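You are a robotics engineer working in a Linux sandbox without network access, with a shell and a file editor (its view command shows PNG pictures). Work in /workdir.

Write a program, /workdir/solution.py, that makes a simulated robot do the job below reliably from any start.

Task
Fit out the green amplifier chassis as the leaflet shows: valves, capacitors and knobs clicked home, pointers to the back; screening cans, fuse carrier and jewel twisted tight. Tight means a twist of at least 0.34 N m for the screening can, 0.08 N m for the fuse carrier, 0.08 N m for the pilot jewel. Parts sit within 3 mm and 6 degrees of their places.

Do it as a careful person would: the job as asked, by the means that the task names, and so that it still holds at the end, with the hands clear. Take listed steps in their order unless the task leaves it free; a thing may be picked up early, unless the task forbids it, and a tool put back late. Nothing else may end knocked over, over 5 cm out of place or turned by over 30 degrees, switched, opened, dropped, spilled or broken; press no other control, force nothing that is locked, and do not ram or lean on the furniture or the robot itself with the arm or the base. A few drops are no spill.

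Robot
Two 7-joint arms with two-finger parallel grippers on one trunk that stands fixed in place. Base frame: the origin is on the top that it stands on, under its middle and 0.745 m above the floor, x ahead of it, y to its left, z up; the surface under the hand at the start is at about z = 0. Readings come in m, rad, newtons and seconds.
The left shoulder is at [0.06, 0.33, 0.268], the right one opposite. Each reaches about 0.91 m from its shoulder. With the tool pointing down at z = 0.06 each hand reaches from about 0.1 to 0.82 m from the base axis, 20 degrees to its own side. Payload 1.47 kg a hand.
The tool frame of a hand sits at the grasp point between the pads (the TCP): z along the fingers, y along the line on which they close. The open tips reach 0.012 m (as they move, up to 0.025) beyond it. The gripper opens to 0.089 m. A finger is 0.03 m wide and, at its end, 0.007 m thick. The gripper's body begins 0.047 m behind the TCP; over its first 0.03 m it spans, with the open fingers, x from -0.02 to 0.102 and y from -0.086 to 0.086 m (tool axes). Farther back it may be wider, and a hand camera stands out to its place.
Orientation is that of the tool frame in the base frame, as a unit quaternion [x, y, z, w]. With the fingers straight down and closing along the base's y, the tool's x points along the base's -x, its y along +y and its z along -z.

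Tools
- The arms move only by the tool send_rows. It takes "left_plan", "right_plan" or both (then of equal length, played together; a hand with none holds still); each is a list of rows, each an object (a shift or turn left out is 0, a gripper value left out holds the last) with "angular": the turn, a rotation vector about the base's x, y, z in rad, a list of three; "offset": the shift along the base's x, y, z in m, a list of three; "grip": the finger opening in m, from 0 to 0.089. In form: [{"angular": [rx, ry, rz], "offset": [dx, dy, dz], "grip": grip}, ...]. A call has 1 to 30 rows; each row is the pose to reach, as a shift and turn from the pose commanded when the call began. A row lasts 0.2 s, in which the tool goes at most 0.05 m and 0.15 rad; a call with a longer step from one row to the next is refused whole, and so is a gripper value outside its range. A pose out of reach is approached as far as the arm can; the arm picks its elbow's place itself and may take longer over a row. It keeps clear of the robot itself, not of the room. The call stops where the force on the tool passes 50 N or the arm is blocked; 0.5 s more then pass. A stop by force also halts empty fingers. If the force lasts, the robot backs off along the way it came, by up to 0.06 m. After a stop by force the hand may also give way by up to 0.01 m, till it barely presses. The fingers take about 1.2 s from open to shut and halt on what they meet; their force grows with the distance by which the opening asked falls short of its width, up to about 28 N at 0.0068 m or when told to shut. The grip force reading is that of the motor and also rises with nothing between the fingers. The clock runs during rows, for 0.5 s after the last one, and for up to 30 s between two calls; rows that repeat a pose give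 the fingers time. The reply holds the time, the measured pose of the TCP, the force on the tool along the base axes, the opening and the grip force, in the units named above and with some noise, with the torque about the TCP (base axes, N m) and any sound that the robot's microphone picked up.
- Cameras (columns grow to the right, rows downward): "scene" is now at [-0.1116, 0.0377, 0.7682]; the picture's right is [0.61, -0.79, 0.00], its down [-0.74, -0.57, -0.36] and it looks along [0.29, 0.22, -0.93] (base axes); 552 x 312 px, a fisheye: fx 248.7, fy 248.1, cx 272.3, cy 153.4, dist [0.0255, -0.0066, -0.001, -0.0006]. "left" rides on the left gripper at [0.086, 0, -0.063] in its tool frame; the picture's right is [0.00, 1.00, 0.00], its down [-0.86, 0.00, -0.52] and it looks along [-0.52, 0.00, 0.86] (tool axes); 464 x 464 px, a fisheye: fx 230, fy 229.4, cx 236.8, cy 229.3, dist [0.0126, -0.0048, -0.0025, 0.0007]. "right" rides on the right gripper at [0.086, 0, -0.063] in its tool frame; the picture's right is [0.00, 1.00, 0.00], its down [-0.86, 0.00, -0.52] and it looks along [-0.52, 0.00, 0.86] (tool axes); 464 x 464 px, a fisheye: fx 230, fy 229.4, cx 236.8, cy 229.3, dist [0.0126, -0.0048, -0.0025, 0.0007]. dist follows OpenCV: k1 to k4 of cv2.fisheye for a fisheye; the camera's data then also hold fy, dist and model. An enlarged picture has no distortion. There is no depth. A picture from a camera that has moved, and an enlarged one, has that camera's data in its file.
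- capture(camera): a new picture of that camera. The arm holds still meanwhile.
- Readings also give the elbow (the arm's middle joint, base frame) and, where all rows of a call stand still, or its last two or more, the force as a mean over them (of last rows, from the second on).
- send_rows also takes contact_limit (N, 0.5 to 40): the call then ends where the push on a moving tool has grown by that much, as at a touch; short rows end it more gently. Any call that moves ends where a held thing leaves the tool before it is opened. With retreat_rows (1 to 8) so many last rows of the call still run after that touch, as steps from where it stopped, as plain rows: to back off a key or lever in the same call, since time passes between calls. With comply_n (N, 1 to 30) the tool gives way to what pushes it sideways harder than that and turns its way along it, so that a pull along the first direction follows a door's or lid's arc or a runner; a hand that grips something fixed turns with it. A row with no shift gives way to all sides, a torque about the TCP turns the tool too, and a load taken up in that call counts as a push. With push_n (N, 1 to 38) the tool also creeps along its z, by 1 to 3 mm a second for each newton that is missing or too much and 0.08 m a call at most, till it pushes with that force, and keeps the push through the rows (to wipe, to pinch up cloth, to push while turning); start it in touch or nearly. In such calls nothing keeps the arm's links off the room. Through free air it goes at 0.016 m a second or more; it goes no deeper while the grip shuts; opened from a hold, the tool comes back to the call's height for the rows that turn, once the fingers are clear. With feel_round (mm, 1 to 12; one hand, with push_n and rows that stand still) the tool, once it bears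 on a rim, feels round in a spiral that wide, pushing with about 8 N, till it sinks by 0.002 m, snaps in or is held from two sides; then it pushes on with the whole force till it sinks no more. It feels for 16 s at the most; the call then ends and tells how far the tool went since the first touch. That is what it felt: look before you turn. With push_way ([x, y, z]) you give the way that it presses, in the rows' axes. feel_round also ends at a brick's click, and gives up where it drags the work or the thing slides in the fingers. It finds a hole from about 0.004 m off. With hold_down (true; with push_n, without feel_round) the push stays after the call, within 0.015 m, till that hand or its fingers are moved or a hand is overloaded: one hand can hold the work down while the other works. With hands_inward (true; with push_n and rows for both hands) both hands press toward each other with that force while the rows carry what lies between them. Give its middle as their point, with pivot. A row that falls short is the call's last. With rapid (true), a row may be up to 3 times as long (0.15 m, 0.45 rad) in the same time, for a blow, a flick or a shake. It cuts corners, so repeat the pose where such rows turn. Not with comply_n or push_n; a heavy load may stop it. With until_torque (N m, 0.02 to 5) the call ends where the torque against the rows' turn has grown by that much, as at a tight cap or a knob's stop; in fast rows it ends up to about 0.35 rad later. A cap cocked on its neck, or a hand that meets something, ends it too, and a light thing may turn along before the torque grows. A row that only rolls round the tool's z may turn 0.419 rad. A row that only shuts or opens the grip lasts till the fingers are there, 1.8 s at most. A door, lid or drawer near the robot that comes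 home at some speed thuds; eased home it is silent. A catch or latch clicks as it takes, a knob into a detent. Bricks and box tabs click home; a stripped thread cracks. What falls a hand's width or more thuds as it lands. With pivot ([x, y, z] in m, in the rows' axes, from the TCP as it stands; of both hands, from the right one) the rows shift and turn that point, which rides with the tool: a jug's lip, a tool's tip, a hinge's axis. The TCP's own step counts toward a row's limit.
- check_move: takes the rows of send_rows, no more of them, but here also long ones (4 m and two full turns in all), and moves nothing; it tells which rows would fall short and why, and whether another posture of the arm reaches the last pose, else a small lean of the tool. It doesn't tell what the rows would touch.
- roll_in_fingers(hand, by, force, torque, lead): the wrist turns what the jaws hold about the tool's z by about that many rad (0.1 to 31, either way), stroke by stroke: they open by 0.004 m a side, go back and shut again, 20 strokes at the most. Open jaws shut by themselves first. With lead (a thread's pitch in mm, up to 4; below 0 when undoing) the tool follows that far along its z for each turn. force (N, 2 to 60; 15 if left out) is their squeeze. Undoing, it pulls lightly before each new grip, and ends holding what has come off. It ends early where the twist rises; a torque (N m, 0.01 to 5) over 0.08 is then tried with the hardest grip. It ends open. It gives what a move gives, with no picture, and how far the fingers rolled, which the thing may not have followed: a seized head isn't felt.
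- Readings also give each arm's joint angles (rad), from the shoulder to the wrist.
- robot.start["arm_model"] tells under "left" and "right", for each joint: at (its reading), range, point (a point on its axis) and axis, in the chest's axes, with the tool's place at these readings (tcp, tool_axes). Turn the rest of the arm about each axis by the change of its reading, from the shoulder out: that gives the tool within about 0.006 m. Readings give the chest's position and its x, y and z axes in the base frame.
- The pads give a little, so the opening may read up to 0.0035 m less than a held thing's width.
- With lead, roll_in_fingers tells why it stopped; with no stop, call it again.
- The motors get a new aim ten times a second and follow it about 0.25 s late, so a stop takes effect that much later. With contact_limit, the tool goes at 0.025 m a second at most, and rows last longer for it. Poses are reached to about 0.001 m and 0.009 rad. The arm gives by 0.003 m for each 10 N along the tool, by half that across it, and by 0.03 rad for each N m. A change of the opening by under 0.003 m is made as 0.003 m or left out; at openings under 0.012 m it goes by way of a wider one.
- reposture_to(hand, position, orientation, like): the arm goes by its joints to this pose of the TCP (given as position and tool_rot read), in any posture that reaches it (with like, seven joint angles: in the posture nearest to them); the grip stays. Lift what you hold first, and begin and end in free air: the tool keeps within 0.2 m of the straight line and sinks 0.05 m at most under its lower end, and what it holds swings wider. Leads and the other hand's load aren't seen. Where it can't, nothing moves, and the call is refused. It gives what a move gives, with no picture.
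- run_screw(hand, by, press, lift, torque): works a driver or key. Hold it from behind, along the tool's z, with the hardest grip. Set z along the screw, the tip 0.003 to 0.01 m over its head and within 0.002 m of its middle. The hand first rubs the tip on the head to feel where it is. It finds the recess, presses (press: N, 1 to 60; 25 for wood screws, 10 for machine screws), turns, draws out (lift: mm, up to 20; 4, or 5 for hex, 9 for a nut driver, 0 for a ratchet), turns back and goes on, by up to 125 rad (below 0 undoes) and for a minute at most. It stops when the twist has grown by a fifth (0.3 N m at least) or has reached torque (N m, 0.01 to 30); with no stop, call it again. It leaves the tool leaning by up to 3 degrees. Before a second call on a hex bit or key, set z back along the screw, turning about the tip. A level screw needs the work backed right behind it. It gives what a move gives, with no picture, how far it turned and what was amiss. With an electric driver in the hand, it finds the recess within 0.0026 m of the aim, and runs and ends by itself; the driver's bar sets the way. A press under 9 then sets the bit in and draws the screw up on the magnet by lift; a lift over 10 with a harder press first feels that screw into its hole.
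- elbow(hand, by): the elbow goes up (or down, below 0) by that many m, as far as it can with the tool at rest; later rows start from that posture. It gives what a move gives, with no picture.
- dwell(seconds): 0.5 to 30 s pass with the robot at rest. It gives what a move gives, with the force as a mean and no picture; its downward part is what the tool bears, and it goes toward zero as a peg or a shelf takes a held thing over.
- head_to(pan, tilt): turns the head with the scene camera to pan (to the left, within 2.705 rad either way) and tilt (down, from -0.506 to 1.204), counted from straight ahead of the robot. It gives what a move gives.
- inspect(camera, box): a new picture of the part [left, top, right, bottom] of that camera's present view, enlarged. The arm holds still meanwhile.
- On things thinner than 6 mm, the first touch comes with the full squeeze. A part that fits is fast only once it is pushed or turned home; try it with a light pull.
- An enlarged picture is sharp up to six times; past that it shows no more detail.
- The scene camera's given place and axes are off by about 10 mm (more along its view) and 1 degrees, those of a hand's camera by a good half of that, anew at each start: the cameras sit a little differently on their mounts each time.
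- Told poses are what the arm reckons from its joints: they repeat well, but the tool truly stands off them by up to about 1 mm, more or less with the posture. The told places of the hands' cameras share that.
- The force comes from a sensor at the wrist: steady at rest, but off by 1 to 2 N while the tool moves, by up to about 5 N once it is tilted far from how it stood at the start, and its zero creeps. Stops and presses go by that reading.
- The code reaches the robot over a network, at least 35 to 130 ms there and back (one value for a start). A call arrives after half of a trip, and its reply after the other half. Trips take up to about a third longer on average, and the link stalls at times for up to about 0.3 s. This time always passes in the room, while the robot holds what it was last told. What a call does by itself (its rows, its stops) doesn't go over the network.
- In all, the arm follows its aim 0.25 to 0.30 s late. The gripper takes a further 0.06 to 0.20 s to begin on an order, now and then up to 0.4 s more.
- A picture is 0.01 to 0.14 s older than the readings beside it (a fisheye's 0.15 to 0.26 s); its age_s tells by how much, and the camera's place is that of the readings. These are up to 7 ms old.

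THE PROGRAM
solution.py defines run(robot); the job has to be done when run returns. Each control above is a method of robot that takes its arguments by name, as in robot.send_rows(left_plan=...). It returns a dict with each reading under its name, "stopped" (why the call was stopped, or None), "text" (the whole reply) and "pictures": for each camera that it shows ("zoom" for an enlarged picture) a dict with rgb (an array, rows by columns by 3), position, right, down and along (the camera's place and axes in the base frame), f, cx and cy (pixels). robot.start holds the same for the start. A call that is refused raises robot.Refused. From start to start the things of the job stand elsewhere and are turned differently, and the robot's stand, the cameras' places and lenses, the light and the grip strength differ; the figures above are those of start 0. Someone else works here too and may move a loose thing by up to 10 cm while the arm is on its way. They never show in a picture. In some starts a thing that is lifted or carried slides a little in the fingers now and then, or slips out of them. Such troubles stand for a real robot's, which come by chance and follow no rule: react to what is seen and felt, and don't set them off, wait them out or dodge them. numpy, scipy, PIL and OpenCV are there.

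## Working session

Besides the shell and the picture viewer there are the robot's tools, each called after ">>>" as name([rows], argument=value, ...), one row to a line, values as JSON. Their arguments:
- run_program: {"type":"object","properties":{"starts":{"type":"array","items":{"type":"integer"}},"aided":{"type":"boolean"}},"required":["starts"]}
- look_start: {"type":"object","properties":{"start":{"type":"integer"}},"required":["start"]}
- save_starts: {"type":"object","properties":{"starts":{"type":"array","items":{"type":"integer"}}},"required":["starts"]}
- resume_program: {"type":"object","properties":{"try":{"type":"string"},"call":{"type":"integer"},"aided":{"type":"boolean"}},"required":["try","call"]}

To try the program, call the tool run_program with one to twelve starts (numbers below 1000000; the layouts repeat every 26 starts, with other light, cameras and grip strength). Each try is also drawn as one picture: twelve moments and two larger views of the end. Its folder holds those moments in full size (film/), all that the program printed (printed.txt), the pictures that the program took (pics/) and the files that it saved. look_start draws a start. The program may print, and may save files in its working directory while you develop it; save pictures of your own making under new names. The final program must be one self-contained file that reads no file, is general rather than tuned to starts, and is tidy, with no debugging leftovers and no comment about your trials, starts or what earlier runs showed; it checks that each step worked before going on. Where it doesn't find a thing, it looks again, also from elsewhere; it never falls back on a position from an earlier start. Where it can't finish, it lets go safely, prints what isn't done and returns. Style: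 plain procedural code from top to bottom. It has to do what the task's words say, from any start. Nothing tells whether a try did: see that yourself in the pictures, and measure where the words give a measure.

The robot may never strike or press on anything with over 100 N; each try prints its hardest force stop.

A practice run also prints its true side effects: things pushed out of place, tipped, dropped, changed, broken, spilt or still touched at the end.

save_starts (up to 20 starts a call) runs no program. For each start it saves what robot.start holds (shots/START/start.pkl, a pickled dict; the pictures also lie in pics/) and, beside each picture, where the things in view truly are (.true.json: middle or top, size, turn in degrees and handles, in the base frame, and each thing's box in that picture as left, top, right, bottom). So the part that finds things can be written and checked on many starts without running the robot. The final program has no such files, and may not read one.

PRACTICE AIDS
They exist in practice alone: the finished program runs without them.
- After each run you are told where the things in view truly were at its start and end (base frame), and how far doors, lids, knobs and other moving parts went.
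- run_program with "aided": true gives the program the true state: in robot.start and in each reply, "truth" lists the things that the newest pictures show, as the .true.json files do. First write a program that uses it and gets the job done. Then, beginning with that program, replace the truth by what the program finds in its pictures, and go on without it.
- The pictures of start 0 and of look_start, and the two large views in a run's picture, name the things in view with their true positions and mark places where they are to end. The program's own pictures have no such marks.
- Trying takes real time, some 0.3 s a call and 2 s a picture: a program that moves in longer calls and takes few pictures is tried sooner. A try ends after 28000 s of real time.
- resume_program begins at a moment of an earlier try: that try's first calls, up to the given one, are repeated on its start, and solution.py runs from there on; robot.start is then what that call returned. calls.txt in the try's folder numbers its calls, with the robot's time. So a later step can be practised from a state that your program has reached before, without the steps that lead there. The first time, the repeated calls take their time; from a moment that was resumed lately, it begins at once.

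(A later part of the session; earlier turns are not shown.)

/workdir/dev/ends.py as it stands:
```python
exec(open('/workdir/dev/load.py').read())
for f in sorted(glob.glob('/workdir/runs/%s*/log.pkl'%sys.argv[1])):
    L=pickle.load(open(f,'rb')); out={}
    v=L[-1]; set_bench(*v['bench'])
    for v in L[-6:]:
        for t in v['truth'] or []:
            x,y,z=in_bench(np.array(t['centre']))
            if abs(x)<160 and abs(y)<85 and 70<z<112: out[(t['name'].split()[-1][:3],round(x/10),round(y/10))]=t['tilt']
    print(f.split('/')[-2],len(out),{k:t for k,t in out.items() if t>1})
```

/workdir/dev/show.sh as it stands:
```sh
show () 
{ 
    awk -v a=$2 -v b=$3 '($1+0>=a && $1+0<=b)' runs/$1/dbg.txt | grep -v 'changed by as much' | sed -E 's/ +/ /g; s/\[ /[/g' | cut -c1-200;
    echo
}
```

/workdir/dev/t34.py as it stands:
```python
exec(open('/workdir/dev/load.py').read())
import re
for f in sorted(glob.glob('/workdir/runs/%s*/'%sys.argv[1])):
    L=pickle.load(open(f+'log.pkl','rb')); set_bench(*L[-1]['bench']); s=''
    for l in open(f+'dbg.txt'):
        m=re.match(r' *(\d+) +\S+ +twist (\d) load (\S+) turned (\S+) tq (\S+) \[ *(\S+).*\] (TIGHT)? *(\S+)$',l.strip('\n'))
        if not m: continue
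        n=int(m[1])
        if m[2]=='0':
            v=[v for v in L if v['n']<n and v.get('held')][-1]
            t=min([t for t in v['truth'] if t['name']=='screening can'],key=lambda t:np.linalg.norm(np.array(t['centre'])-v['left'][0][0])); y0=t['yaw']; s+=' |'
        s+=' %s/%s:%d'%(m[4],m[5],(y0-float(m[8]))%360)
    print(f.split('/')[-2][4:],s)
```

>>> run_program(starts=[26,27,32,34,36,38,39,40,41,42,43,44], aided=true)

```text
start 26: the program ran to its end; ended at 1544 s after 924 calls; force stops 0; side effects: none; picture: runs/026_start26/film.png
truly, at the start (base frame, m): brown-footed valve middle [0.793, 0.419, 0.027], turned 89.0 degrees; black-footed valve middle [0.525, 0.5, 0.028], turned -37.0 degrees; black-footed valve middle [0.367, 0.5, 0.016], turned 17.0 degrees; small glass valve middle [0.66, 0.361, 0.049], turned -135.0 degrees; screening can middle [0.593, 0.18, 0.021], turned 55.0 degrees; small glass valve middle [0.61, 0.411, 0.049], turned -135.0 degrees; screening can middle [0.24, -0.022, 0.027], turned -35.0 degrees; small glass valve middle [0.561, 0.46, 0.049], turned -135.0 degrees; screening can middle [0.072, 0.001, 0.015], turned 24.0 degrees; tall can capacitor middle [0.77, 0.497, 0.029], turned -149.0 degrees; tall can capacitor middle [0.695, 0.557, 0.029], turned -77.0 degrees; pointer knob middle [0.318, -0.102, 0.009], turned -57.0 degrees; pointer knob middle [0.29, -0.001, 0.023], turned 27.0 degrees; pointer knob middle [0.215, -0.072, 0.023], turned 72.0 degrees; pointer knob middle [0.138, 0.198, 0.009], turned 18.0 degrees; fuse carrier middle [0.225, 0.099, 0.024], turned -41.0 degrees
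truly, at the end (base frame, m): brown-footed valve middle [0.54, 0.345, 0.109], turned 111.0 degrees; black-footed valve middle [0.501, 0.306, 0.109], turned 113.0 degrees; black-footed valve middle [0.462, 0.267, 0.109], turned 126.0 degrees; screening can middle [0.423, 0.228, 0.099], turned 63.0 degrees; small glass valve middle [0.423, 0.228, 0.098], turned -135.0 degrees; screening can middle [0.391, 0.195, 0.099], turned 89.0 degrees; small glass valve middle [0.391, 0.195, 0.098], turned -120.0 degrees; screening can middle [0.358, 0.163, 0.099], turned -103.0 degrees; tall can capacitor middle [0.519, 0.238, 0.098], turned 120.0 degrees; tall can capacitor middle [0.479, 0.199, 0.098], turned 161.0 degrees; pointer knob middle [0.392, 0.269, 0.076], turned -135.0 degrees; pointer knob middle [0.324, 0.201, 0.076], turned -135.0 degrees; pointer knob middle [0.358, 0.235, 0.076], turned -135.0 degrees; pointer knob middle [0.426, 0.303, 0.076], turned -135.0 degrees; fuse carrier middle [0.504, 0.385, 0.081], turned 117.0 degrees; pilot jewel middle [0.464, 0.345, 0.078], turned -5.0 degrees
All parts are fitted.

start 27: the program ran to its end; ended at 1438 s after 829 calls; force stops 0; side effects: none; picture: runs/026_start27/film.png
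truly, at the start (base frame, m): brown-footed valve middle [0.734, 0.475, 0.028], turned 24.0 degrees; black-footed valve middle [0.436, 0.43, 0.027], turned 60.0 degrees; black-footed valve middle [0.581, 0.581, 0.027], turned -112.0 degrees; small glass valve middle [0.66, 0.361, 0.049], turned -135.0 degrees; screening can middle [0.457, -0.05, 0.015], turned 131.0 degrees; small glass valve middle [0.61, 0.411, 0.049], turned -135.0 degrees; screening can middle [0.223, 0.086, 0.027], turned 175.0 degrees; small glass valve middle [0.561, 0.46, 0.049], turned -135.0 degrees; screening can middle [0.216, 0.287, 0.015], turned -116.0 degrees; tall can capacitor middle [0.799, 0.466, 0.029], turned -132.0 degrees; tall can capacitor middle [0.719, 0.563, 0.028], turned 71.0 degrees; pointer knob middle [0.294, -0.078, 0.023], turned -17.0 degrees; pointer knob middle [0.162, -0.069, 0.009], turned 38.0 degrees; pointer knob middle [0.273, -0.027, 0.023], turned 104.0 degrees; pointer knob middle [0.121, 0.167, 0.011], turned -117.0 degrees; fuse carrier middle [0.224, 0.152, 0.024], turned 48.0 degrees
truly, at the end (base frame, m): brown-footed valve middle [0.54, 0.347, 0.11], turned 109.0 degrees; black-footed valve middle [0.462, 0.267, 0.109], turned 115.0 degrees; black-footed valve middle [0.501, 0.306, 0.109], turned 77.0 degrees; small glass valve middle [0.358, 0.163, 0.098], turned -90.0 degrees; screening can middle [0.358, 0.163, 0.099], turned 142.0 degrees; screening can middle [0.423, 0.228, 0.099], turned -14.0 degrees; screening can middle [0.39, 0.195, 0.099], turned 131.0 degrees; tall can capacitor middle [0.478, 0.199, 0.098], turned -112.0 degrees; tall can capacitor middle [0.518, 0.238, 0.098], turned -116.0 degrees; pointer knob middle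 [0.357, 0.235, 0.076], turned -135.0 degrees; pointer knob middle [0.425, 0.303, 0.076], turned -136.0 degrees; pointer knob middle [0.323, 0.201, 0.076], turned -135.0 degrees; pointer knob middle [0.391, 0.269, 0.076], turned -135.0 degrees; fuse carrier middle [0.503, 0.385, 0.081], turned -56.0 degrees; pilot jewel middle [0.464, 0.345, 0.078], turned 29.0 degrees
All parts are fitted.

start 32: the program ran to its end; ended at 1355 s after 840 calls; force stops 0; side effects: none; picture: runs/026_start32/film.png
truly, at the start (base frame, m): brown-footed valve middle [0.796, 0.404, 0.025], turned -6.0 degrees; black-footed valve middle [0.563, 0.553, 0.028], turned 119.0 degrees; black-footed valve middle [0.423, 0.416, 0.028], turned 110.0 degrees; small glass valve middle [0.66, 0.361, 0.049], turned -135.0 degrees; screening can middle [0.504, 0.065, 0.014], turned -7.0 degrees; small glass valve middle [0.61, 0.411, 0.049], turned -135.0 degrees; screening can middle [0.304, -0.018, 0.027], turned 100.0 degrees; small glass valve middle [0.561, 0.46, 0.049], turned -135.0 degrees; screening can middle [0.278, 0.277, 0.027], turned 127.0 degrees; tall can capacitor middle [0.766, 0.519, 0.028], turned 35.0 degrees; tall can capacitor middle [0.722, 0.569, 0.026], turned 13.0 degrees; pointer knob middle [0.21, -0.085, 0.014], turned -21.0 degrees; pointer knob middle [0.334, 0.041, 0.023], turned -20.0 degrees; pointer knob middle [0.195, 0.021, 0.023], turned -44.0 degrees; pointer knob middle [0.13, 0.182, 0.009], turned 6.0 degrees; fuse carrier middle [0.253, 0.212, 0.024], turned -120.0 degrees
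truly, at the end (base frame, m): brown-footed valve middle [0.54, 0.344, 0.109], turned 84.0 degrees; black-footed valve middle [0.462, 0.267, 0.109], turned 92.0 degrees; black-footed valve middle [0.501, 0.306, 0.109], turned 113.0 degrees; small glass valve middle [0.358, 0.163, 0.098], turned -135.0 degrees; screening can middle [0.423, 0.228, 0.099], turned -148.0 degrees; screening can middle [0.39, 0.195, 0.099], turned 119.0 degrees; screening can middle [0.358, 0.163, 0.099], turned 157.0 degrees; tall can capacitor middle [0.479, 0.199, 0.098], turned -96.0 degrees; tall can capacitor middle [0.518, 0.238, 0.098], turned -107.0 degrees; pointer knob middle [0.392, 0.269, 0.076], turned -135.0 degrees; pointer knob middle [0.358, 0.235, 0.076], turned -135.0 degrees; pointer knob middle [0.324, 0.201, 0.076], turned -135.0 degrees; pointer knob middle [0.426, 0.303, 0.076], turned -135.0 degrees; fuse carrier middle [0.504, 0.385, 0.081], turned 94.0 degrees; pilot jewel middle [0.464, 0.345, 0.078], turned -64.0 degrees
All parts are fitted.

start 34: the program ran to its end; ended at 1327 s after 785 calls; force stops 0; side effects: none; picture: runs/026_start34/film.png
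truly, at the start (base frame, m): brown-footed valve middle [0.741, 0.455, 0.028], turned 50.0 degrees; black-footed valve middle [0.5, 0.552, 0.022], turned 84.0 degrees; black-footed valve middle [0.372, 0.481, 0.016], turned -17.0 degrees; small glass valve middle [0.66, 0.361, 0.049], turned -135.0 degrees; screening can middle [0.424, -0.008, 0.015], turned -27.0 degrees; small glass valve middle [0.61, 0.411, 0.049], turned -135.0 degrees; screening can middle [0.296, 0.097, 0.047], turned -135.0 degrees; small glass valve middle [0.561, 0.46, 0.049], turned -135.0 degrees; screening can middle [0.153, 0.233, 0.015], turned 139.0 degrees; tall can capacitor middle [0.676, 0.516, 0.03], turned -129.0 degrees; tall can capacitor middle [0.872, 0.594, 0.018], turned 67.0 degrees; pointer knob middle [0.327, 0.049, 0.023], turned 40.0 degrees; pointer knob middle [0.322, -0.004, 0.023], turned -131.0 degrees; pointer knob middle [0.181, 0.026, 0.023], turned -39.0 degrees; pointer knob middle [0.124, 0.177, 0.011], turned 108.0 degrees; fuse carrier middle [0.105, 0.09, 0.024], turned 73.0 degrees
truly, at the end (base frame, m): brown-footed valve middle [0.54, 0.344, 0.109], turned 111.0 degrees; black-footed valve middle [0.501, 0.306, 0.109], turned 98.0 degrees; black-footed valve middle [0.462, 0.267, 0.109], turned -150.0 degrees; screening can middle [0.39, 0.195, 0.099], turned -149.0 degrees; screening can middle [0.423, 0.228, 0.099], turned 153.0 degrees; screening can middle [0.358, 0.163, 0.099], turned 172.0 degrees; tall can capacitor middle [0.518, 0.238, 0.098], turned -67.0 degrees; tall can capacitor middle [0.479, 0.199, 0.098], turned -61.0 degrees; pointer knob middle [0.357, 0.235, 0.076], turned -135.0 degrees; pointer knob middle [0.324,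 0.201, 0.076], turned -135.0 degrees; pointer knob middle [0.425, 0.303, 0.076], turned -135.0 degrees; pointer knob middle [0.391, 0.269, 0.076], turned -135.0 degrees; fuse carrier middle [0.504, 0.385, 0.081], turned 132.0 degrees; pilot jewel middle [0.464, 0.345, 0.078], turned -127.0 degrees
All parts are fitted.

start 36: the program ran to its end; ended at 1463 s after 872 calls; force stops 0; side effects: none; picture: runs/026_start36/film.png
truly, at the start (base frame, m): brown-footed valve middle [0.844, 0.254, 0.016], turned -43.0 degrees; black-footed valve middle [0.658, 0.459, 0.06], turned -135.0 degrees; black-footed valve middle [0.504, 0.644, 0.016], turned -101.0 degrees; small glass valve middle [0.66, 0.361, 0.049], turned -135.0 degrees; screening can middle [0.563, 0.152, 0.021], turned -85.0 degrees; small glass valve middle [0.61, 0.411, 0.049], turned -135.0 degrees; screening can middle [0.423, -0.023, 0.015], turned -8.0 degrees; small glass valve middle [0.561, 0.46, 0.049], turned -135.0 degrees; screening can middle [0.106, 0.182, 0.015], turned 6.0 degrees; tall can capacitor middle [0.766, 0.454, 0.03], turned -176.0 degrees; tall can capacitor middle [0.683, 0.54, 0.047], turned -135.0 degrees; pointer knob middle [0.316, 0.088, 0.023], turned -134.0 degrees; pointer knob middle [0.224, -0.04, 0.023], turned 53.0 degrees; pointer knob middle [0.165, -0.049, 0.009], turned 165.0 degrees; pointer knob middle [0.327, 0.32, 0.023], turned 88.0 degrees; fuse carrier middle [0.126, 0.059, 0.024], turned -32.0 degrees
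truly, at the end (base frame, m): brown-footed valve middle [0.54, 0.345, 0.109], turned -66.0 degrees; black-footed valve middle [0.462, 0.267, 0.109], turned -114.0 degrees; black-footed valve middle [0.501, 0.306, 0.109], turned 96.0 degrees; small glass valve middle [0.358, 0.163, 0.098], turned -91.0 degrees; screening can middle [0.423, 0.228, 0.099], turned 29.0 degrees; small glass valve middle [0.423, 0.228, 0.098], turned -135.0 degrees; screening can middle [0.358, 0.163, 0.099], turned 71.0 degrees; small glass valve middle [0.39, 0.195, 0.098], turned -59.0 degrees; screening can middle [0.39, 0.195, 0.099], turned 144.0 degrees; tall can capacitor middle [0.479, 0.199, 0.098], turned -90.0 degrees; tall can capacitor middle [0.518, 0.238, 0.098], turned -64.0 degrees; pointer knob middle [0.323, 0.201, 0.076], turned -135.0 degrees; pointer knob middle [0.357, 0.235, 0.076], turned -135.0 degrees; pointer knob middle [0.425, 0.303, 0.076], turned -135.0 degrees; pointer knob middle [0.391, 0.269, 0.076], turned -135.0 degrees; fuse carrier middle [0.503, 0.385, 0.081], turned 95.0 degrees
The can slipped out of the fingers.
The knob slipped out of the fingers.
All parts are fitted.

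start 38: the program ran to its end; ended at 1218 s after 711 calls; force stops 0; side effects: none; picture: runs/026_start38/film.png
truly, at the start (base frame, m): brown-footed valve middle [0.791, 0.3, 0.016], turned 112.0 degrees; black-footed valve middle [0.537, 0.579, 0.024], turned 93.0 degrees; black-footed valve middle [0.448, 0.418, 0.028], turned 115.0 degrees; small glass valve middle [0.66, 0.361, 0.049], turned -135.0 degrees; screening can middle [0.38, 0.017, 0.026], turned 174.0 degrees; small glass valve middle [0.61, 0.411, 0.049], turned -135.0 degrees; screening can middle [0.145, 0.009, 0.027], turned -131.0 degrees; small glass valve middle [0.561, 0.46, 0.049], turned -135.0 degrees; screening can middle [0.085, 0.169, 0.015], turned 117.0 degrees; tall can capacitor middle [0.742, 0.446, 0.029], turned -139.0 degrees; tall can capacitor middle [0.683, 0.54, 0.047], turned -135.0 degrees; pointer knob middle [0.296, 0.124, 0.023], turned 35.0 degrees; pointer knob middle [0.338, 0.094, 0.023], turned 113.0 degrees; pointer knob middle [0.256, 0.089, 0.023], turned -107.0 degrees; pointer knob middle [0.269, 0.328, 0.011], turned -85.0 degrees; fuse carrier middle [0.173, 0.192, 0.024], turned 148.0 degrees
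truly, at the end (base frame, m): brown-footed valve middle [0.54, 0.344, 0.109], turned -137.0 degrees; black-footed valve middle [0.462, 0.267, 0.109], turned 70.0 degrees; black-footed valve middle [0.501, 0.306, 0.109], turned 111.0 degrees; screening can middle [0.39, 0.195, 0.099], turned 123.0 degrees; screening can middle [0.358, 0.163, 0.099], turned 73.0 degrees; small glass valve middle [0.358, 0.163, 0.098], turned -120.0 degrees; screening can middle [0.423, 0.228, 0.099], turned 23.0 degrees; tall can capacitor middle [0.479, 0.199, 0.098], turned -73.0 degrees; tall can capacitor middle [0.518, 0.238, 0.098], turned -135.0 degrees; pointer knob middle [0.357, 0.235, 0.076], turned -135.0 degrees; pointer knob middle [0.391, 0.269, 0.076], turned -135.0 degrees; pointer knob middle [0.324, 0.201, 0.076], turned -135.0 degrees; pointer knob middle [0.425, 0.303, 0.076], turned -135.0 degrees; fuse carrier middle [0.504, 0.385, 0.081], turned -175.0 degrees; pilot jewel middle [0.464, 0.345, 0.078], turned -98.0 degrees
All parts are fitted.

start 39: the program ran to its end; ended at 1181 s after 711 calls; force stops 0; side effects: none; picture: runs/026_start39/film.png
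truly, at the start (base frame, m): brown-footed valve middle [0.782, 0.446, 0.028], turned 101.0 degrees; black-footed valve middle [0.402, 0.556, 0.016], turned 80.0 degrees; black-footed valve middle [0.495, 0.478, 0.028], turned 163.0 degrees; small glass valve middle [0.66, 0.361, 0.049], turned -135.0 degrees; screening can middle [0.359, 0.03, 0.027], turned -78.0 degrees; small glass valve middle [0.61, 0.411, 0.049], turned -135.0 degrees; screening can middle [0.281, 0.017, 0.027], turned -170.0 degrees; small glass valve middle [0.561, 0.46, 0.049], turned -135.0 degrees; screening can middle [0.094, 0.172, 0.015], turned -40.0 degrees; tall can capacitor middle [0.713, 0.341, 0.029], turned 141.0 degrees; tall can capacitor middle [0.72, 0.537, 0.029], turned -173.0 degrees; pointer knob middle [0.183, -0.04, 0.023], turned 103.0 degrees; pointer knob middle [0.376, -0.047, 0.009], turned -36.0 degrees; pointer knob middle [0.277, -0.054, 0.023], turned -106.0 degrees; pointer knob middle [0.212, 0.287, 0.011], turned 26.0 degrees; fuse carrier middle [0.11, 0.125, 0.024], turned -112.0 degrees
truly, at the end (base frame, m): brown-footed valve middle [0.54, 0.344, 0.109], turned 133.0 degrees; black-footed valve middle [0.462, 0.267, 0.109], turned 85.0 degrees; black-footed valve middle [0.501, 0.306, 0.109], turned 106.0 degrees; small glass valve middle [0.358, 0.163, 0.098], turned -76.0 degrees; screening can middle [0.358, 0.163, 0.099], turned 161.0 degrees; screening can middle [0.423, 0.228, 0.099], turned -22.0 degrees; screening can middle [0.39, 0.195, 0.099], turned 89.0 degrees; tall can capacitor middle [0.479, 0.199, 0.098], turned -81.0 degrees; tall can capacitor middle [0.518, 0.238, 0.098], turned -88.0 degrees; pointer knob middle [0.358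, 0.235, 0.076], turned -135.0 degrees; pointer knob middle [0.425, 0.303, 0.076], turned -135.0 degrees; pointer knob middle [0.324, 0.201, 0.076], turned -135.0 degrees; pointer knob middle [0.392, 0.269, 0.076], turned -135.0 degrees; fuse carrier middle [0.504, 0.385, 0.081], turned 105.0 degrees; pilot jewel middle [0.464, 0.345, 0.078], turned 58.0 degrees
All parts are fitted.

start 40: the program ran to its end; ended at 1447 s after 853 calls; force stops 0; side effects: none; picture: runs/026_start40/film.png
truly, at the start (base frame, m): brown-footed valve middle [0.893, 0.545, 0.016], turned 36.0 degrees; black-footed valve middle [0.433, 0.524, 0.015], turned 176.0 degrees; black-footed valve middle [0.384, 0.473, 0.015], turned 180.0 degrees; small glass valve middle [0.66, 0.361, 0.049], turned -135.0 degrees; screening can middle [0.465, 0.091, 0.027], turned 90.0 degrees; small glass valve middle [0.61, 0.411, 0.049], turned -135.0 degrees; screening can middle [0.424, 0.015, 0.022], turned 27.0 degrees; small glass valve middle [0.561, 0.46, 0.049], turned -135.0 degrees; screening can middle [0.289, 0.287, 0.026], turned -94.0 degrees; tall can capacitor middle [0.748, 0.381, 0.03], turned 138.0 degrees; tall can capacitor middle [0.733, 0.501, 0.03], turned -104.0 degrees; pointer knob middle [0.164, -0.013, 0.023], turned -165.0 degrees; pointer knob middle [0.253, -0.046, 0.023], turned 4.0 degrees; pointer knob middle [0.302, 0.099, 0.023], turned 13.0 degrees; pointer knob middle [0.081, 0.147, 0.009], turned 136.0 degrees; fuse carrier middle [0.131, 0.215, 0.012], turned 55.0 degrees
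truly, at the end (base frame, m): brown-footed valve middle [0.54, 0.345, 0.109], turned -6.0 degrees; black-footed valve middle [0.501, 0.307, 0.11], turned 124.0 degrees; black-footed valve middle [0.462, 0.267, 0.109], turned 127.0 degrees; screening can middle [0.423, 0.228, 0.099], turned 49.0 degrees; small glass valve middle [0.358, 0.163, 0.098], turned -135.0 degrees; screening can middle [0.39, 0.195, 0.099], turned 101.0 degrees; screening can middle [0.358, 0.163, 0.099], turned 168.0 degrees; tall can capacitor middle [0.479, 0.199, 0.098], turned 177.0 degrees; tall can capacitor middle [0.518, 0.238, 0.098], turned -85.0 degrees; pointer knob middle [0.324, 0.201, 0.076], turned -135.0 degrees; pointer knob middle [0.391, 0.269, 0.076], turned -136.0 degrees; pointer knob middle [0.358, 0.235, 0.076], turned -135.0 degrees; pointer knob middle [0.425, 0.303, 0.076], turned -135.0 degrees; fuse carrier middle [0.504, 0.385, 0.081], turned 160.0 degrees; pilot jewel middle [0.464, 0.345, 0.078], turned -146.0 degrees
All parts are fitted.

start 41: the program ran to its end; ended at 1467 s after 848 calls; force stops 0; side effects: none; picture: runs/026_start41/film.png
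truly, at the start (base frame, m): brown-footed valve middle [0.708, 0.409, 0.06], turned -135.0 degrees; black-footed valve middle [0.512, 0.511, 0.028], turned 115.0 degrees; black-footed valve middle [0.44, 0.453, 0.028], turned 113.0 degrees; small glass valve middle [0.66, 0.361, 0.049], turned -135.0 degrees; screening can middle [0.481, 0.074, 0.021], turned -89.0 degrees; small glass valve middle [0.61, 0.411, 0.049], turned -135.0 degrees; screening can middle [0.255, -0.08, 0.026], turned 103.0 degrees; small glass valve middle [0.561, 0.46, 0.049], turned -135.0 degrees; screening can middle [0.078, 0.233, 0.014], turned -26.0 degrees; tall can capacitor middle [0.815, 0.486, 0.025], turned 83.0 degrees; tall can capacitor middle [0.721, 0.5, 0.03], turned -136.0 degrees; pointer knob middle [0.383, -0.066, 0.009], turned -59.0 degrees; pointer knob middle [0.157, -0.043, 0.009], turned -64.0 degrees; pointer knob middle [0.183, -0.063, 0.011], turned -142.0 degrees; pointer knob middle [0.212, 0.188, 0.023], turned -8.0 degrees; fuse carrier middle [0.158, 0.105, 0.024], turned 174.0 degrees
truly, at the end (base frame, m): brown-footed valve middle [0.539, 0.344, 0.109], turned 180.0 degrees; black-footed valve middle [0.462, 0.267, 0.109], turned 107.0 degrees; black-footed valve middle [0.501, 0.306, 0.109], turned 96.0 degrees; small glass valve middle [0.423, 0.228, 0.098], turned -60.0 degrees; screening can middle [0.423, 0.228, 0.099], turned -35.0 degrees; small glass valve middle [0.39, 0.195, 0.098], turned -30.0 degrees; screening can middle [0.39, 0.195, 0.099], turned -94.0 degrees; screening can middle [0.358, 0.163, 0.099], turned -75.0 degrees; tall can capacitor middle [0.479, 0.199, 0.098], turned -111.0 degrees; tall can capacitor middle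 [0.518, 0.238, 0.098], turned -89.0 degrees; pointer knob middle [0.391, 0.269, 0.076], turned -135.0 degrees; pointer knob middle [0.425, 0.303, 0.076], turned -135.0 degrees; pointer knob middle [0.357, 0.235, 0.076], turned -135.0 degrees; pointer knob middle [0.323, 0.201, 0.076], turned -135.0 degrees; fuse carrier middle [0.504, 0.385, 0.081], turned 114.0 degrees; pilot jewel middle [0.464, 0.345, 0.078], turned 39.0 degrees
All parts are fitted.

start 42: the program ran to its end; ended at 1344 s after 809 calls; force stops 0; side effects: none; picture: runs/026_start42/film.png
truly, at the start (base frame, m): brown-footed valve middle [0.762, 0.289, 0.016], turned 111.0 degrees; black-footed valve middle [0.455, 0.63, 0.016], turned 84.0 degrees; black-footed valve middle [0.579, 0.582, 0.027], turned 11.0 degrees; small glass valve middle [0.66, 0.361, 0.049], turned -135.0 degrees; screening can middle [0.554, 0.153, 0.015], turned -132.0 degrees; small glass valve middle [0.61, 0.411, 0.049], turned -135.0 degrees; screening can middle [0.291, 0.125, 0.027], turned 79.0 degrees; small glass valve middle [0.561, 0.46, 0.049], turned -135.0 degrees; screening can middle [0.141, 0.023, 0.027], turned 37.0 degrees; tall can capacitor middle [0.805, 0.402, 0.025], turned -82.0 degrees; tall can capacitor middle [0.731, 0.536, 0.029], turned -162.0 degrees; pointer knob middle [0.273, -0.004, 0.023], turned -137.0 degrees; pointer knob middle [0.303, 0.059, 0.023], turned -161.0 degrees; pointer knob middle [0.266, -0.064, 0.023], turned -167.0 degrees; pointer knob middle [0.18, 0.255, 0.009], turned 80.0 degrees; fuse carrier middle [0.283, 0.247, 0.024], turned -49.0 degrees
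truly, at the end (base frame, m): brown-footed valve middle [0.539, 0.345, 0.109], turned -148.0 degrees; black-footed valve middle [0.501, 0.306, 0.109], turned -66.0 degrees; black-footed valve middle [0.462, 0.267, 0.109], turned 89.0 degrees; screening can middle [0.423, 0.228, 0.099], turned 24.0 degrees; screening can middle [0.39, 0.195, 0.099], turned 149.0 degrees; screening can middle [0.358, 0.163, 0.099], turned 164.0 degrees; tall can capacitor middle [0.518, 0.238, 0.098], turned -96.0 degrees; tall can capacitor middle [0.479, 0.199, 0.098], turned -110.0 degrees; pointer knob middle [0.324, 0.201, 0.076], turned -135.0 degrees; pointer knob middle [0.357, 0.235, 0.076], turned -135.0 degrees; pointer knob middle [0.391, 0.269, 0.076], turned -135.0 degrees; pointer knob middle [0.425, 0.303, 0.076], turned -135.0 degrees; fuse carrier middle [0.503, 0.385, 0.081], turned 130.0 degrees; pilot jewel middle [0.464, 0.345, 0.078], turned -150.0 degrees
The knob slipped out of the fingers.
All parts are fitted.

start 43: the program ran to its end; ended at 1396 s after 853 calls; force stops 0; side effects: none; picture: runs/026_start43/film.png
truly, at the start (base frame, m): brown-footed valve middle [0.878, 0.543, 0.016], turned -121.0 degrees; black-footed valve middle [0.552, 0.592, 0.024], turned 94.0 degrees; black-footed valve middle [0.488, 0.467, 0.028], turned -61.0 degrees; small glass valve middle [0.66, 0.361, 0.049], turned -135.0 degrees; screening can middle [0.368, 0.059, 0.027], turned -165.0 degrees; small glass valve middle [0.61, 0.411, 0.049], turned -135.0 degrees; screening can middle [0.292, 0.144, 0.027], turned 10.0 degrees; small glass valve middle [0.561, 0.46, 0.049], turned -135.0 degrees; screening can middle [0.316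, 0.294, 0.027], turned -21.0 degrees; tall can capacitor middle [0.743, 0.48, 0.047], turned -135.0 degrees; tall can capacitor middle [0.725, 0.538, 0.03], turned -136.0 degrees; pointer knob middle [0.267, 0.094, 0.023], turned -116.0 degrees; pointer knob middle [0.26, -0.067, 0.023], turned -36.0 degrees; pointer knob middle [0.179, -0.059, 0.011], turned -104.0 degrees; pointer knob middle [0.106, 0.103, 0.023], turned 104.0 degrees; fuse carrier middle [0.235, 0.285, 0.012], turned 108.0 degrees
truly, at the end (base frame, m): brown-footed valve middle [0.54, 0.345, 0.109], turned 86.0 degrees; black-footed valve middle [0.463, 0.267, 0.109], turned 120.0 degrees; black-footed valve middle [0.501, 0.306, 0.109], turned 107.0 degrees; small glass valve middle [0.391, 0.195, 0.098], turned 90.0 degrees; screening can middle [0.358, 0.163, 0.099], turned -62.0 degrees; screening can middle [0.423, 0.228, 0.099], turned 1.0 degrees; small glass valve middle [0.423, 0.228, 0.098], turned -135.0 degrees; screening can middle [0.391, 0.195, 0.099], turned 29.0 degrees; tall can capacitor middle [0.519, 0.238, 0.098], turned -33.0 degrees; tall can capacitor middle [0.479, 0.199, 0.098], turned -152.0 degrees; pointer knob middle [0.358, 0.235, 0.076], turned -135.0 degrees; pointer knob middle [0.324, 0.201, 0.076], turned -136.0 degrees; pointer knob middle [0.426, 0.303, 0.076], turned -135.0 degrees; pointer knob middle [0.392, 0.269, 0.076], turned -135.0 degrees; fuse carrier middle [0.504, 0.385, 0.081], turned 118.0 degrees; pilot jewel middle [0.464, 0.345, 0.078], turned -74.0 degrees
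All parts are fitted.

start 44: the program ran to its end; ended at 2112 s after 1371 calls; force stops 1, the hardest at 54 N; side effects: none; picture: runs/026_start44/film.png
truly, at the start (base frame, m): brown-footed valve middle [0.828, 0.395, 0.016], turned -61.0 degrees; black-footed valve middle [0.582, 0.555, 0.028], turned -42.0 degrees; black-footed valve middle [0.344, 0.405, 0.016], turned -64.0 degrees; small glass valve middle [0.66, 0.361, 0.049], turned -135.0 degrees; screening can middle [0.593, 0.175, 0.014], turned -54.0 degrees; small glass valve middle [0.61, 0.411, 0.049], turned -135.0 degrees; screening can middle [0.203, -0.091, 0.022], turned 173.0 degrees; small glass valve middle [0.561, 0.46, 0.049], turned -135.0 degrees; screening can middle [0.304, 0.266, 0.027], turned -87.0 degrees; tall can capacitor middle [0.731, 0.459, 0.03], turned -142.0 degrees; tall can capacitor middle [0.706, 0.545, 0.029], turned -173.0 degrees; pointer knob middle [0.263, 0.108, 0.023], turned -131.0 degrees; pointer knob middle [0.308, 0.03, 0.023], turned 72.0 degrees; pointer knob middle [0.308, -0.047, 0.023], turned 16.0 degrees; pointer knob middle [0.256, 0.175, 0.023], turned 145.0 degrees; fuse carrier middle [0.162, 0.226, 0.012], turned 41.0 degrees
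truly, at the end (base frame, m): brown-footed valve middle [0.542, 0.344, 0.109], turned -156.0 degrees; black-footed valve middle [0.503, 0.307, 0.11], turned 115.0 degrees; black-footed valve middle [0.465, 0.266, 0.109], turned 121.0 degrees; small glass valve middle [0.361, 0.162, 0.099], turned -91.0 degrees; screening can middle [0.426, 0.227, 0.099], turned -172.0 degrees; screening can middle [0.394, 0.194, 0.099], turned 153.0 degrees; screening can middle [0.361, 0.161, 0.099], turned 104.0 degrees; tall can capacitor middle [0.482, 0.198, 0.098], turned -130.0 degrees; tall can capacitor middle [0.521, 0.237, 0.098], turned -86.0 degrees; pointer knob middle [0.394, 0.268, 0.076], turned -135.0 degrees; pointer knob middle [0.327, 0.2, 0.076], turned -135.0 degrees; pointer knob middle [0.361, 0.234, 0.076], turned -135.0 degrees; pointer knob middle [0.428, 0.302, 0.076], turned -135.0 degrees; fuse carrier middle [0.506, 0.384, 0.081], turned 17.0 degrees; pilot jewel middle [0.467, 0.344, 0.078], turned -137.0 degrees
All parts are fitted.
```

```bash
cd /workdir; ls runs | tail -20; wc -l dev/src/*.py; cat dev/build.sh; python3 dev/ends.py 026 | cut -c1-250; python3 dev/t34.py 026 | cut -c1-250
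```

```text
024_start11
024_start13
024_start2
024_start3
024_start5
024_start7
024_start9
025_start5
026_start26
026_start27
026_start32
026_start34
026_start36
026_start38
026_start39
026_start40
026_start41
026_start42
026_start43
026_start44
    71 dev/src/a_base.py
   101 dev/src/b_arm.py
   116 dev/src/c_world.py
   211 dev/src/d_motion.py
   109 dev/src/e_camera.py
   132 dev/src/f_bench.py
    95 dev/src/g_parts.py
   283 dev/src/h_vision.py
   243 dev/src/i_plan.py
   177 dev/src/j_stock.py
   235 dev/src/k_work.py
    81 dev/src/l_twist.py
   129 dev/src/m_main.py
    63 dev/src/z_dev.py
  2046 total
#!/bin/bash
cd /workdir; cat dev/src/[a-y]_*.py dev/src/z_dev.py "$@" > solution.py; python3 -c "import ast;ast.parse(open('solution.py').read())"
026_start26 15 {}
026_start27 15 {}
026_start32 15 {}
026_start34 16 {}
026_start36 16 {}
026_start38 16 {}
026_start39 15 {}
026_start40 15 {('val', -7, -1): 3}
026_start41 15 {}
026_start42 15 {}
026_start43 16 {}
026_start44 15 {('val', 13, -1): 2, ('val', 8, -1): 2, ('val', -7, -1): 3}
start26  | -1.63/-0.09:90 -0.92/0.23:90 | -1.74/0.28:91 -0.51/0.40:91 | -1.74/0.30:82 -0.86/0.22:91
start27  | -1.75/0.13:90 -0.70/0.27:90 | -1.74/0.34:85 -1.30/0.21:90 | -1.74/0.30:90 -0.93/0.20:90
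start32  | -1.74/0.30:90 -1.47/0.23:90 | -1.74/0.23:91 -1.53/0.27:91 | -1.73/-0.11:91 -0.68/0.28:91
start34  | -1.74/0.36:90 -0.91/0.14:90 | -1.74/0.25:91 -1.49/0.26:91 | -1.75/0.18:87 -0.95/0.28:90
start36  | -1.74/0.26:90 -1.51/0.25:90 | -1.74/0.23:84 -1.07/0.21:90 | -1.74/0.23:91 -0.97/0.28:91
start38  | -1.74/0.34:90 -0.59/0.29:90 | -1.74/0.28:91 -1.45/0.29:91 | -1.75/0.19:90 -0.55/0.21:91
start39  | -1.74/0.26:90 -0.80/0.14:90 | -1.74/0.25:91 -0.52/0.45:91 | -1.75/0.09:89 -0.61/0.22:90
start40  | -1.74/0.26:90 -1.17/0.26:90 | -1.75/0.06:90 -0.78/0.25:90 | -1.73/-0.10:90 -0.52/0.43:90
start41  | -1.75/0.33:90 -1.06/0.32:90 | -1.74/0.36:90 -0.52/0.29:90 | -1.75/0.25:82 -1.40/0.27:90
start42  | -1.75/0.18:90 -0.60/0.27:90 | -1.74/0.26:90 -0.99/0.31:90 | -1.73/0.36:90 -0.56/0.30:91
start43  | -1.74/0.23:90 -0.63/0.31:90 | -1.74/0.24:90 -0.52/0.29:90 | -1.74/0.28:90 -1.19/0.26:90
start44  | -1.73/0.28:91 -0.84/0.27:91 | -1.75/0.13:90 -0.91/0.24:90 | -1.74/0.35:88 -0.59/0.30:91
```

```bash
cd /workdir; python3 dev/odd.py 026_start44 | cut -c1-260 | head -120
```

```text
== 026_start44
374 fuse SWING left dq 0.41 err 0.34 [-131.2 -95.8 -87.8] stopped (left hand): the force on the tool passed its limit a
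374 fuse travel failed 0 6 [0.96 0.56 0.83 2.78 2.12 -0.98 0.4 ] [-0.79 0.39 0.2 2.1 0.91 1.32 0.65]
379 fuse SWING left dq 1.24 err 1.09 [-0.1 -0.3 0 ]
384 fuse INSERT FAILED
394 fuse STOP send_rows stopped in row 1 (left hand): the arm was blocked (arm near the robot's body); the commanded po
394 fuse travel failed 0 6 [0.57 0.09 0.93 2.9 1.44 -0.81 0.23] [0.5 0.75 1.37 2.82 2.1 -1.17 0.51]
472 fuse INSERT FAILED
tw-1.73/0.28/-172.0
772 can stroke turned -0.35 -172.0
tw-0.84/0.27/-172.0
851 can INSERT FAILED
tw-1.75/0.13/153.0
935 can stroke turned -0.42 153.0
tw-0.91/0.24/153.0
1020 can INSERT FAILED
tw-1.74/0.35/107.0
1079 can stroke turned -0.10 104.0
tw-0.59/0.30/104.0
1153 foot INSERT FAILED
```

```bash
cd /workdir; . dev/show.sh; show 026_start44 340 480 | cut -c1-330 | head -150
```

```text
 340 569.7 STEP fuse (-129, -62) ref 2 cpu 122
 340 569.7 fit plan [224. -192. 12.] cost 1.9 lean 60
 368 614.4 before fuse [225. -191. 12.] sc 2756 col 2.96 sh 0.97 err [0.2 -0.2 -0.5] tilt 90/90 shift [0.1 -0.9 0. ]
 370 618.1 gripped 22.8 of 23.0 [-1.0, 0.3, -0.4] off [-0.31 0.55 0.51]
 374 623.3 SWING left dq 0.41 err 0.34 [-131.2 -95.8 -87.8] stopped (left hand): the force on the tool passed its limit at 54 N (the readings are from after the stop); the commanded pose is now the me
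 374 623.3 travel failed 0 6 [0.96 0.56 0.83 2.78 2.12 -0.98 0.4 ] [-0.79 0.39 0.2 2.1 0.91 1.32 0.65]
 379 635.4 SWING left dq 1.24 err 1.09 [-0.1 -0.3 0. ] 
 383 641.0 in hand fuse [-128. -61. 110.] sc 1542 col 0.31 sh 0.98 err [-0. 0. -0.4] tilt 11/10 | moved [-1. -0. 0.4] rot [0. -11.3 -0.1] was sh 0.85 err [0.9 0. -0.8] tilt 0/10
 384 642.2 INSERT FAILED
 394 657.8 STOP send_rows stopped in row 1 (left hand): the arm was blocked (arm near the robot's body); the commanded pose is now the measured one
 394 657.8 travel failed 0 6 [0.57 0.09 0.93 2.9 1.44 -0.81 0.23] [0.5 0.75 1.37 2.82 2.1 -1.17 0.51]
 412 684.6 put down [-0.01 -0.35 0.01] [-1.4, -0.1, 0.4]
 420 696.4 examine 0 fuse [226. -173. 10.] sc 2584 col 2.71 sh 0.90 err [3. -0.8 -1.2] tilt 64/90
 423 700.3 examine 1 fuse [226. -174. 12.] sc 4728 col 2.56 sh 0.83 err [2.1 -0.4 0.7] tilt 65/90
 423 700.3 fit plan [226. -174. 12.] cost 2.5 lean 38
 432 719.8 before fuse [235. -176. 12.] sc 2559 col 2.92 sh 0.96 err [-4.5 -5.4 0.5] tilt 65/90 shift [-6.7 -5.1 -0.2]
 437 727.0 examine 0 fuse [226. -174. 12.] sc 2597 col 2.79 sh 0.92 err [2.2 -0.5 0.7] tilt 61/90
 440 732.3 examine 1 fuse [227. -176. 11.] sc 4980 col 2.72 sh 0.89 err [0.8 0.3 -0.3] tilt 64/90
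 440 732.3 fit plan [227. -176. 11.] cost 2.2 lean 30
 456 758.9 before fuse [231. -176. 11.] sc 2266 col 2.94 sh 0.90 err [-2.3 -3. -0.3] tilt 64/90 shift [-3.1 -3.3 -0.1]
 458 764.4 gripped 23.6 of 22.8 [-1.0, 0.3, -0.8] off [-0.31 0.35 -0.58]
 471 784.9 in hand fuse [-130. -63. 108.] sc 1864 col 1.89 sh 0.96 err [1.4 2. 3.1] tilt 12/26 | moved [1. -0.1 2. ] rot [-0. -12.3 -0.1] was sh 0.51 err [0.4 2.1 1.1] tilt 0/26
 472 786.1 INSERT FAILED
```

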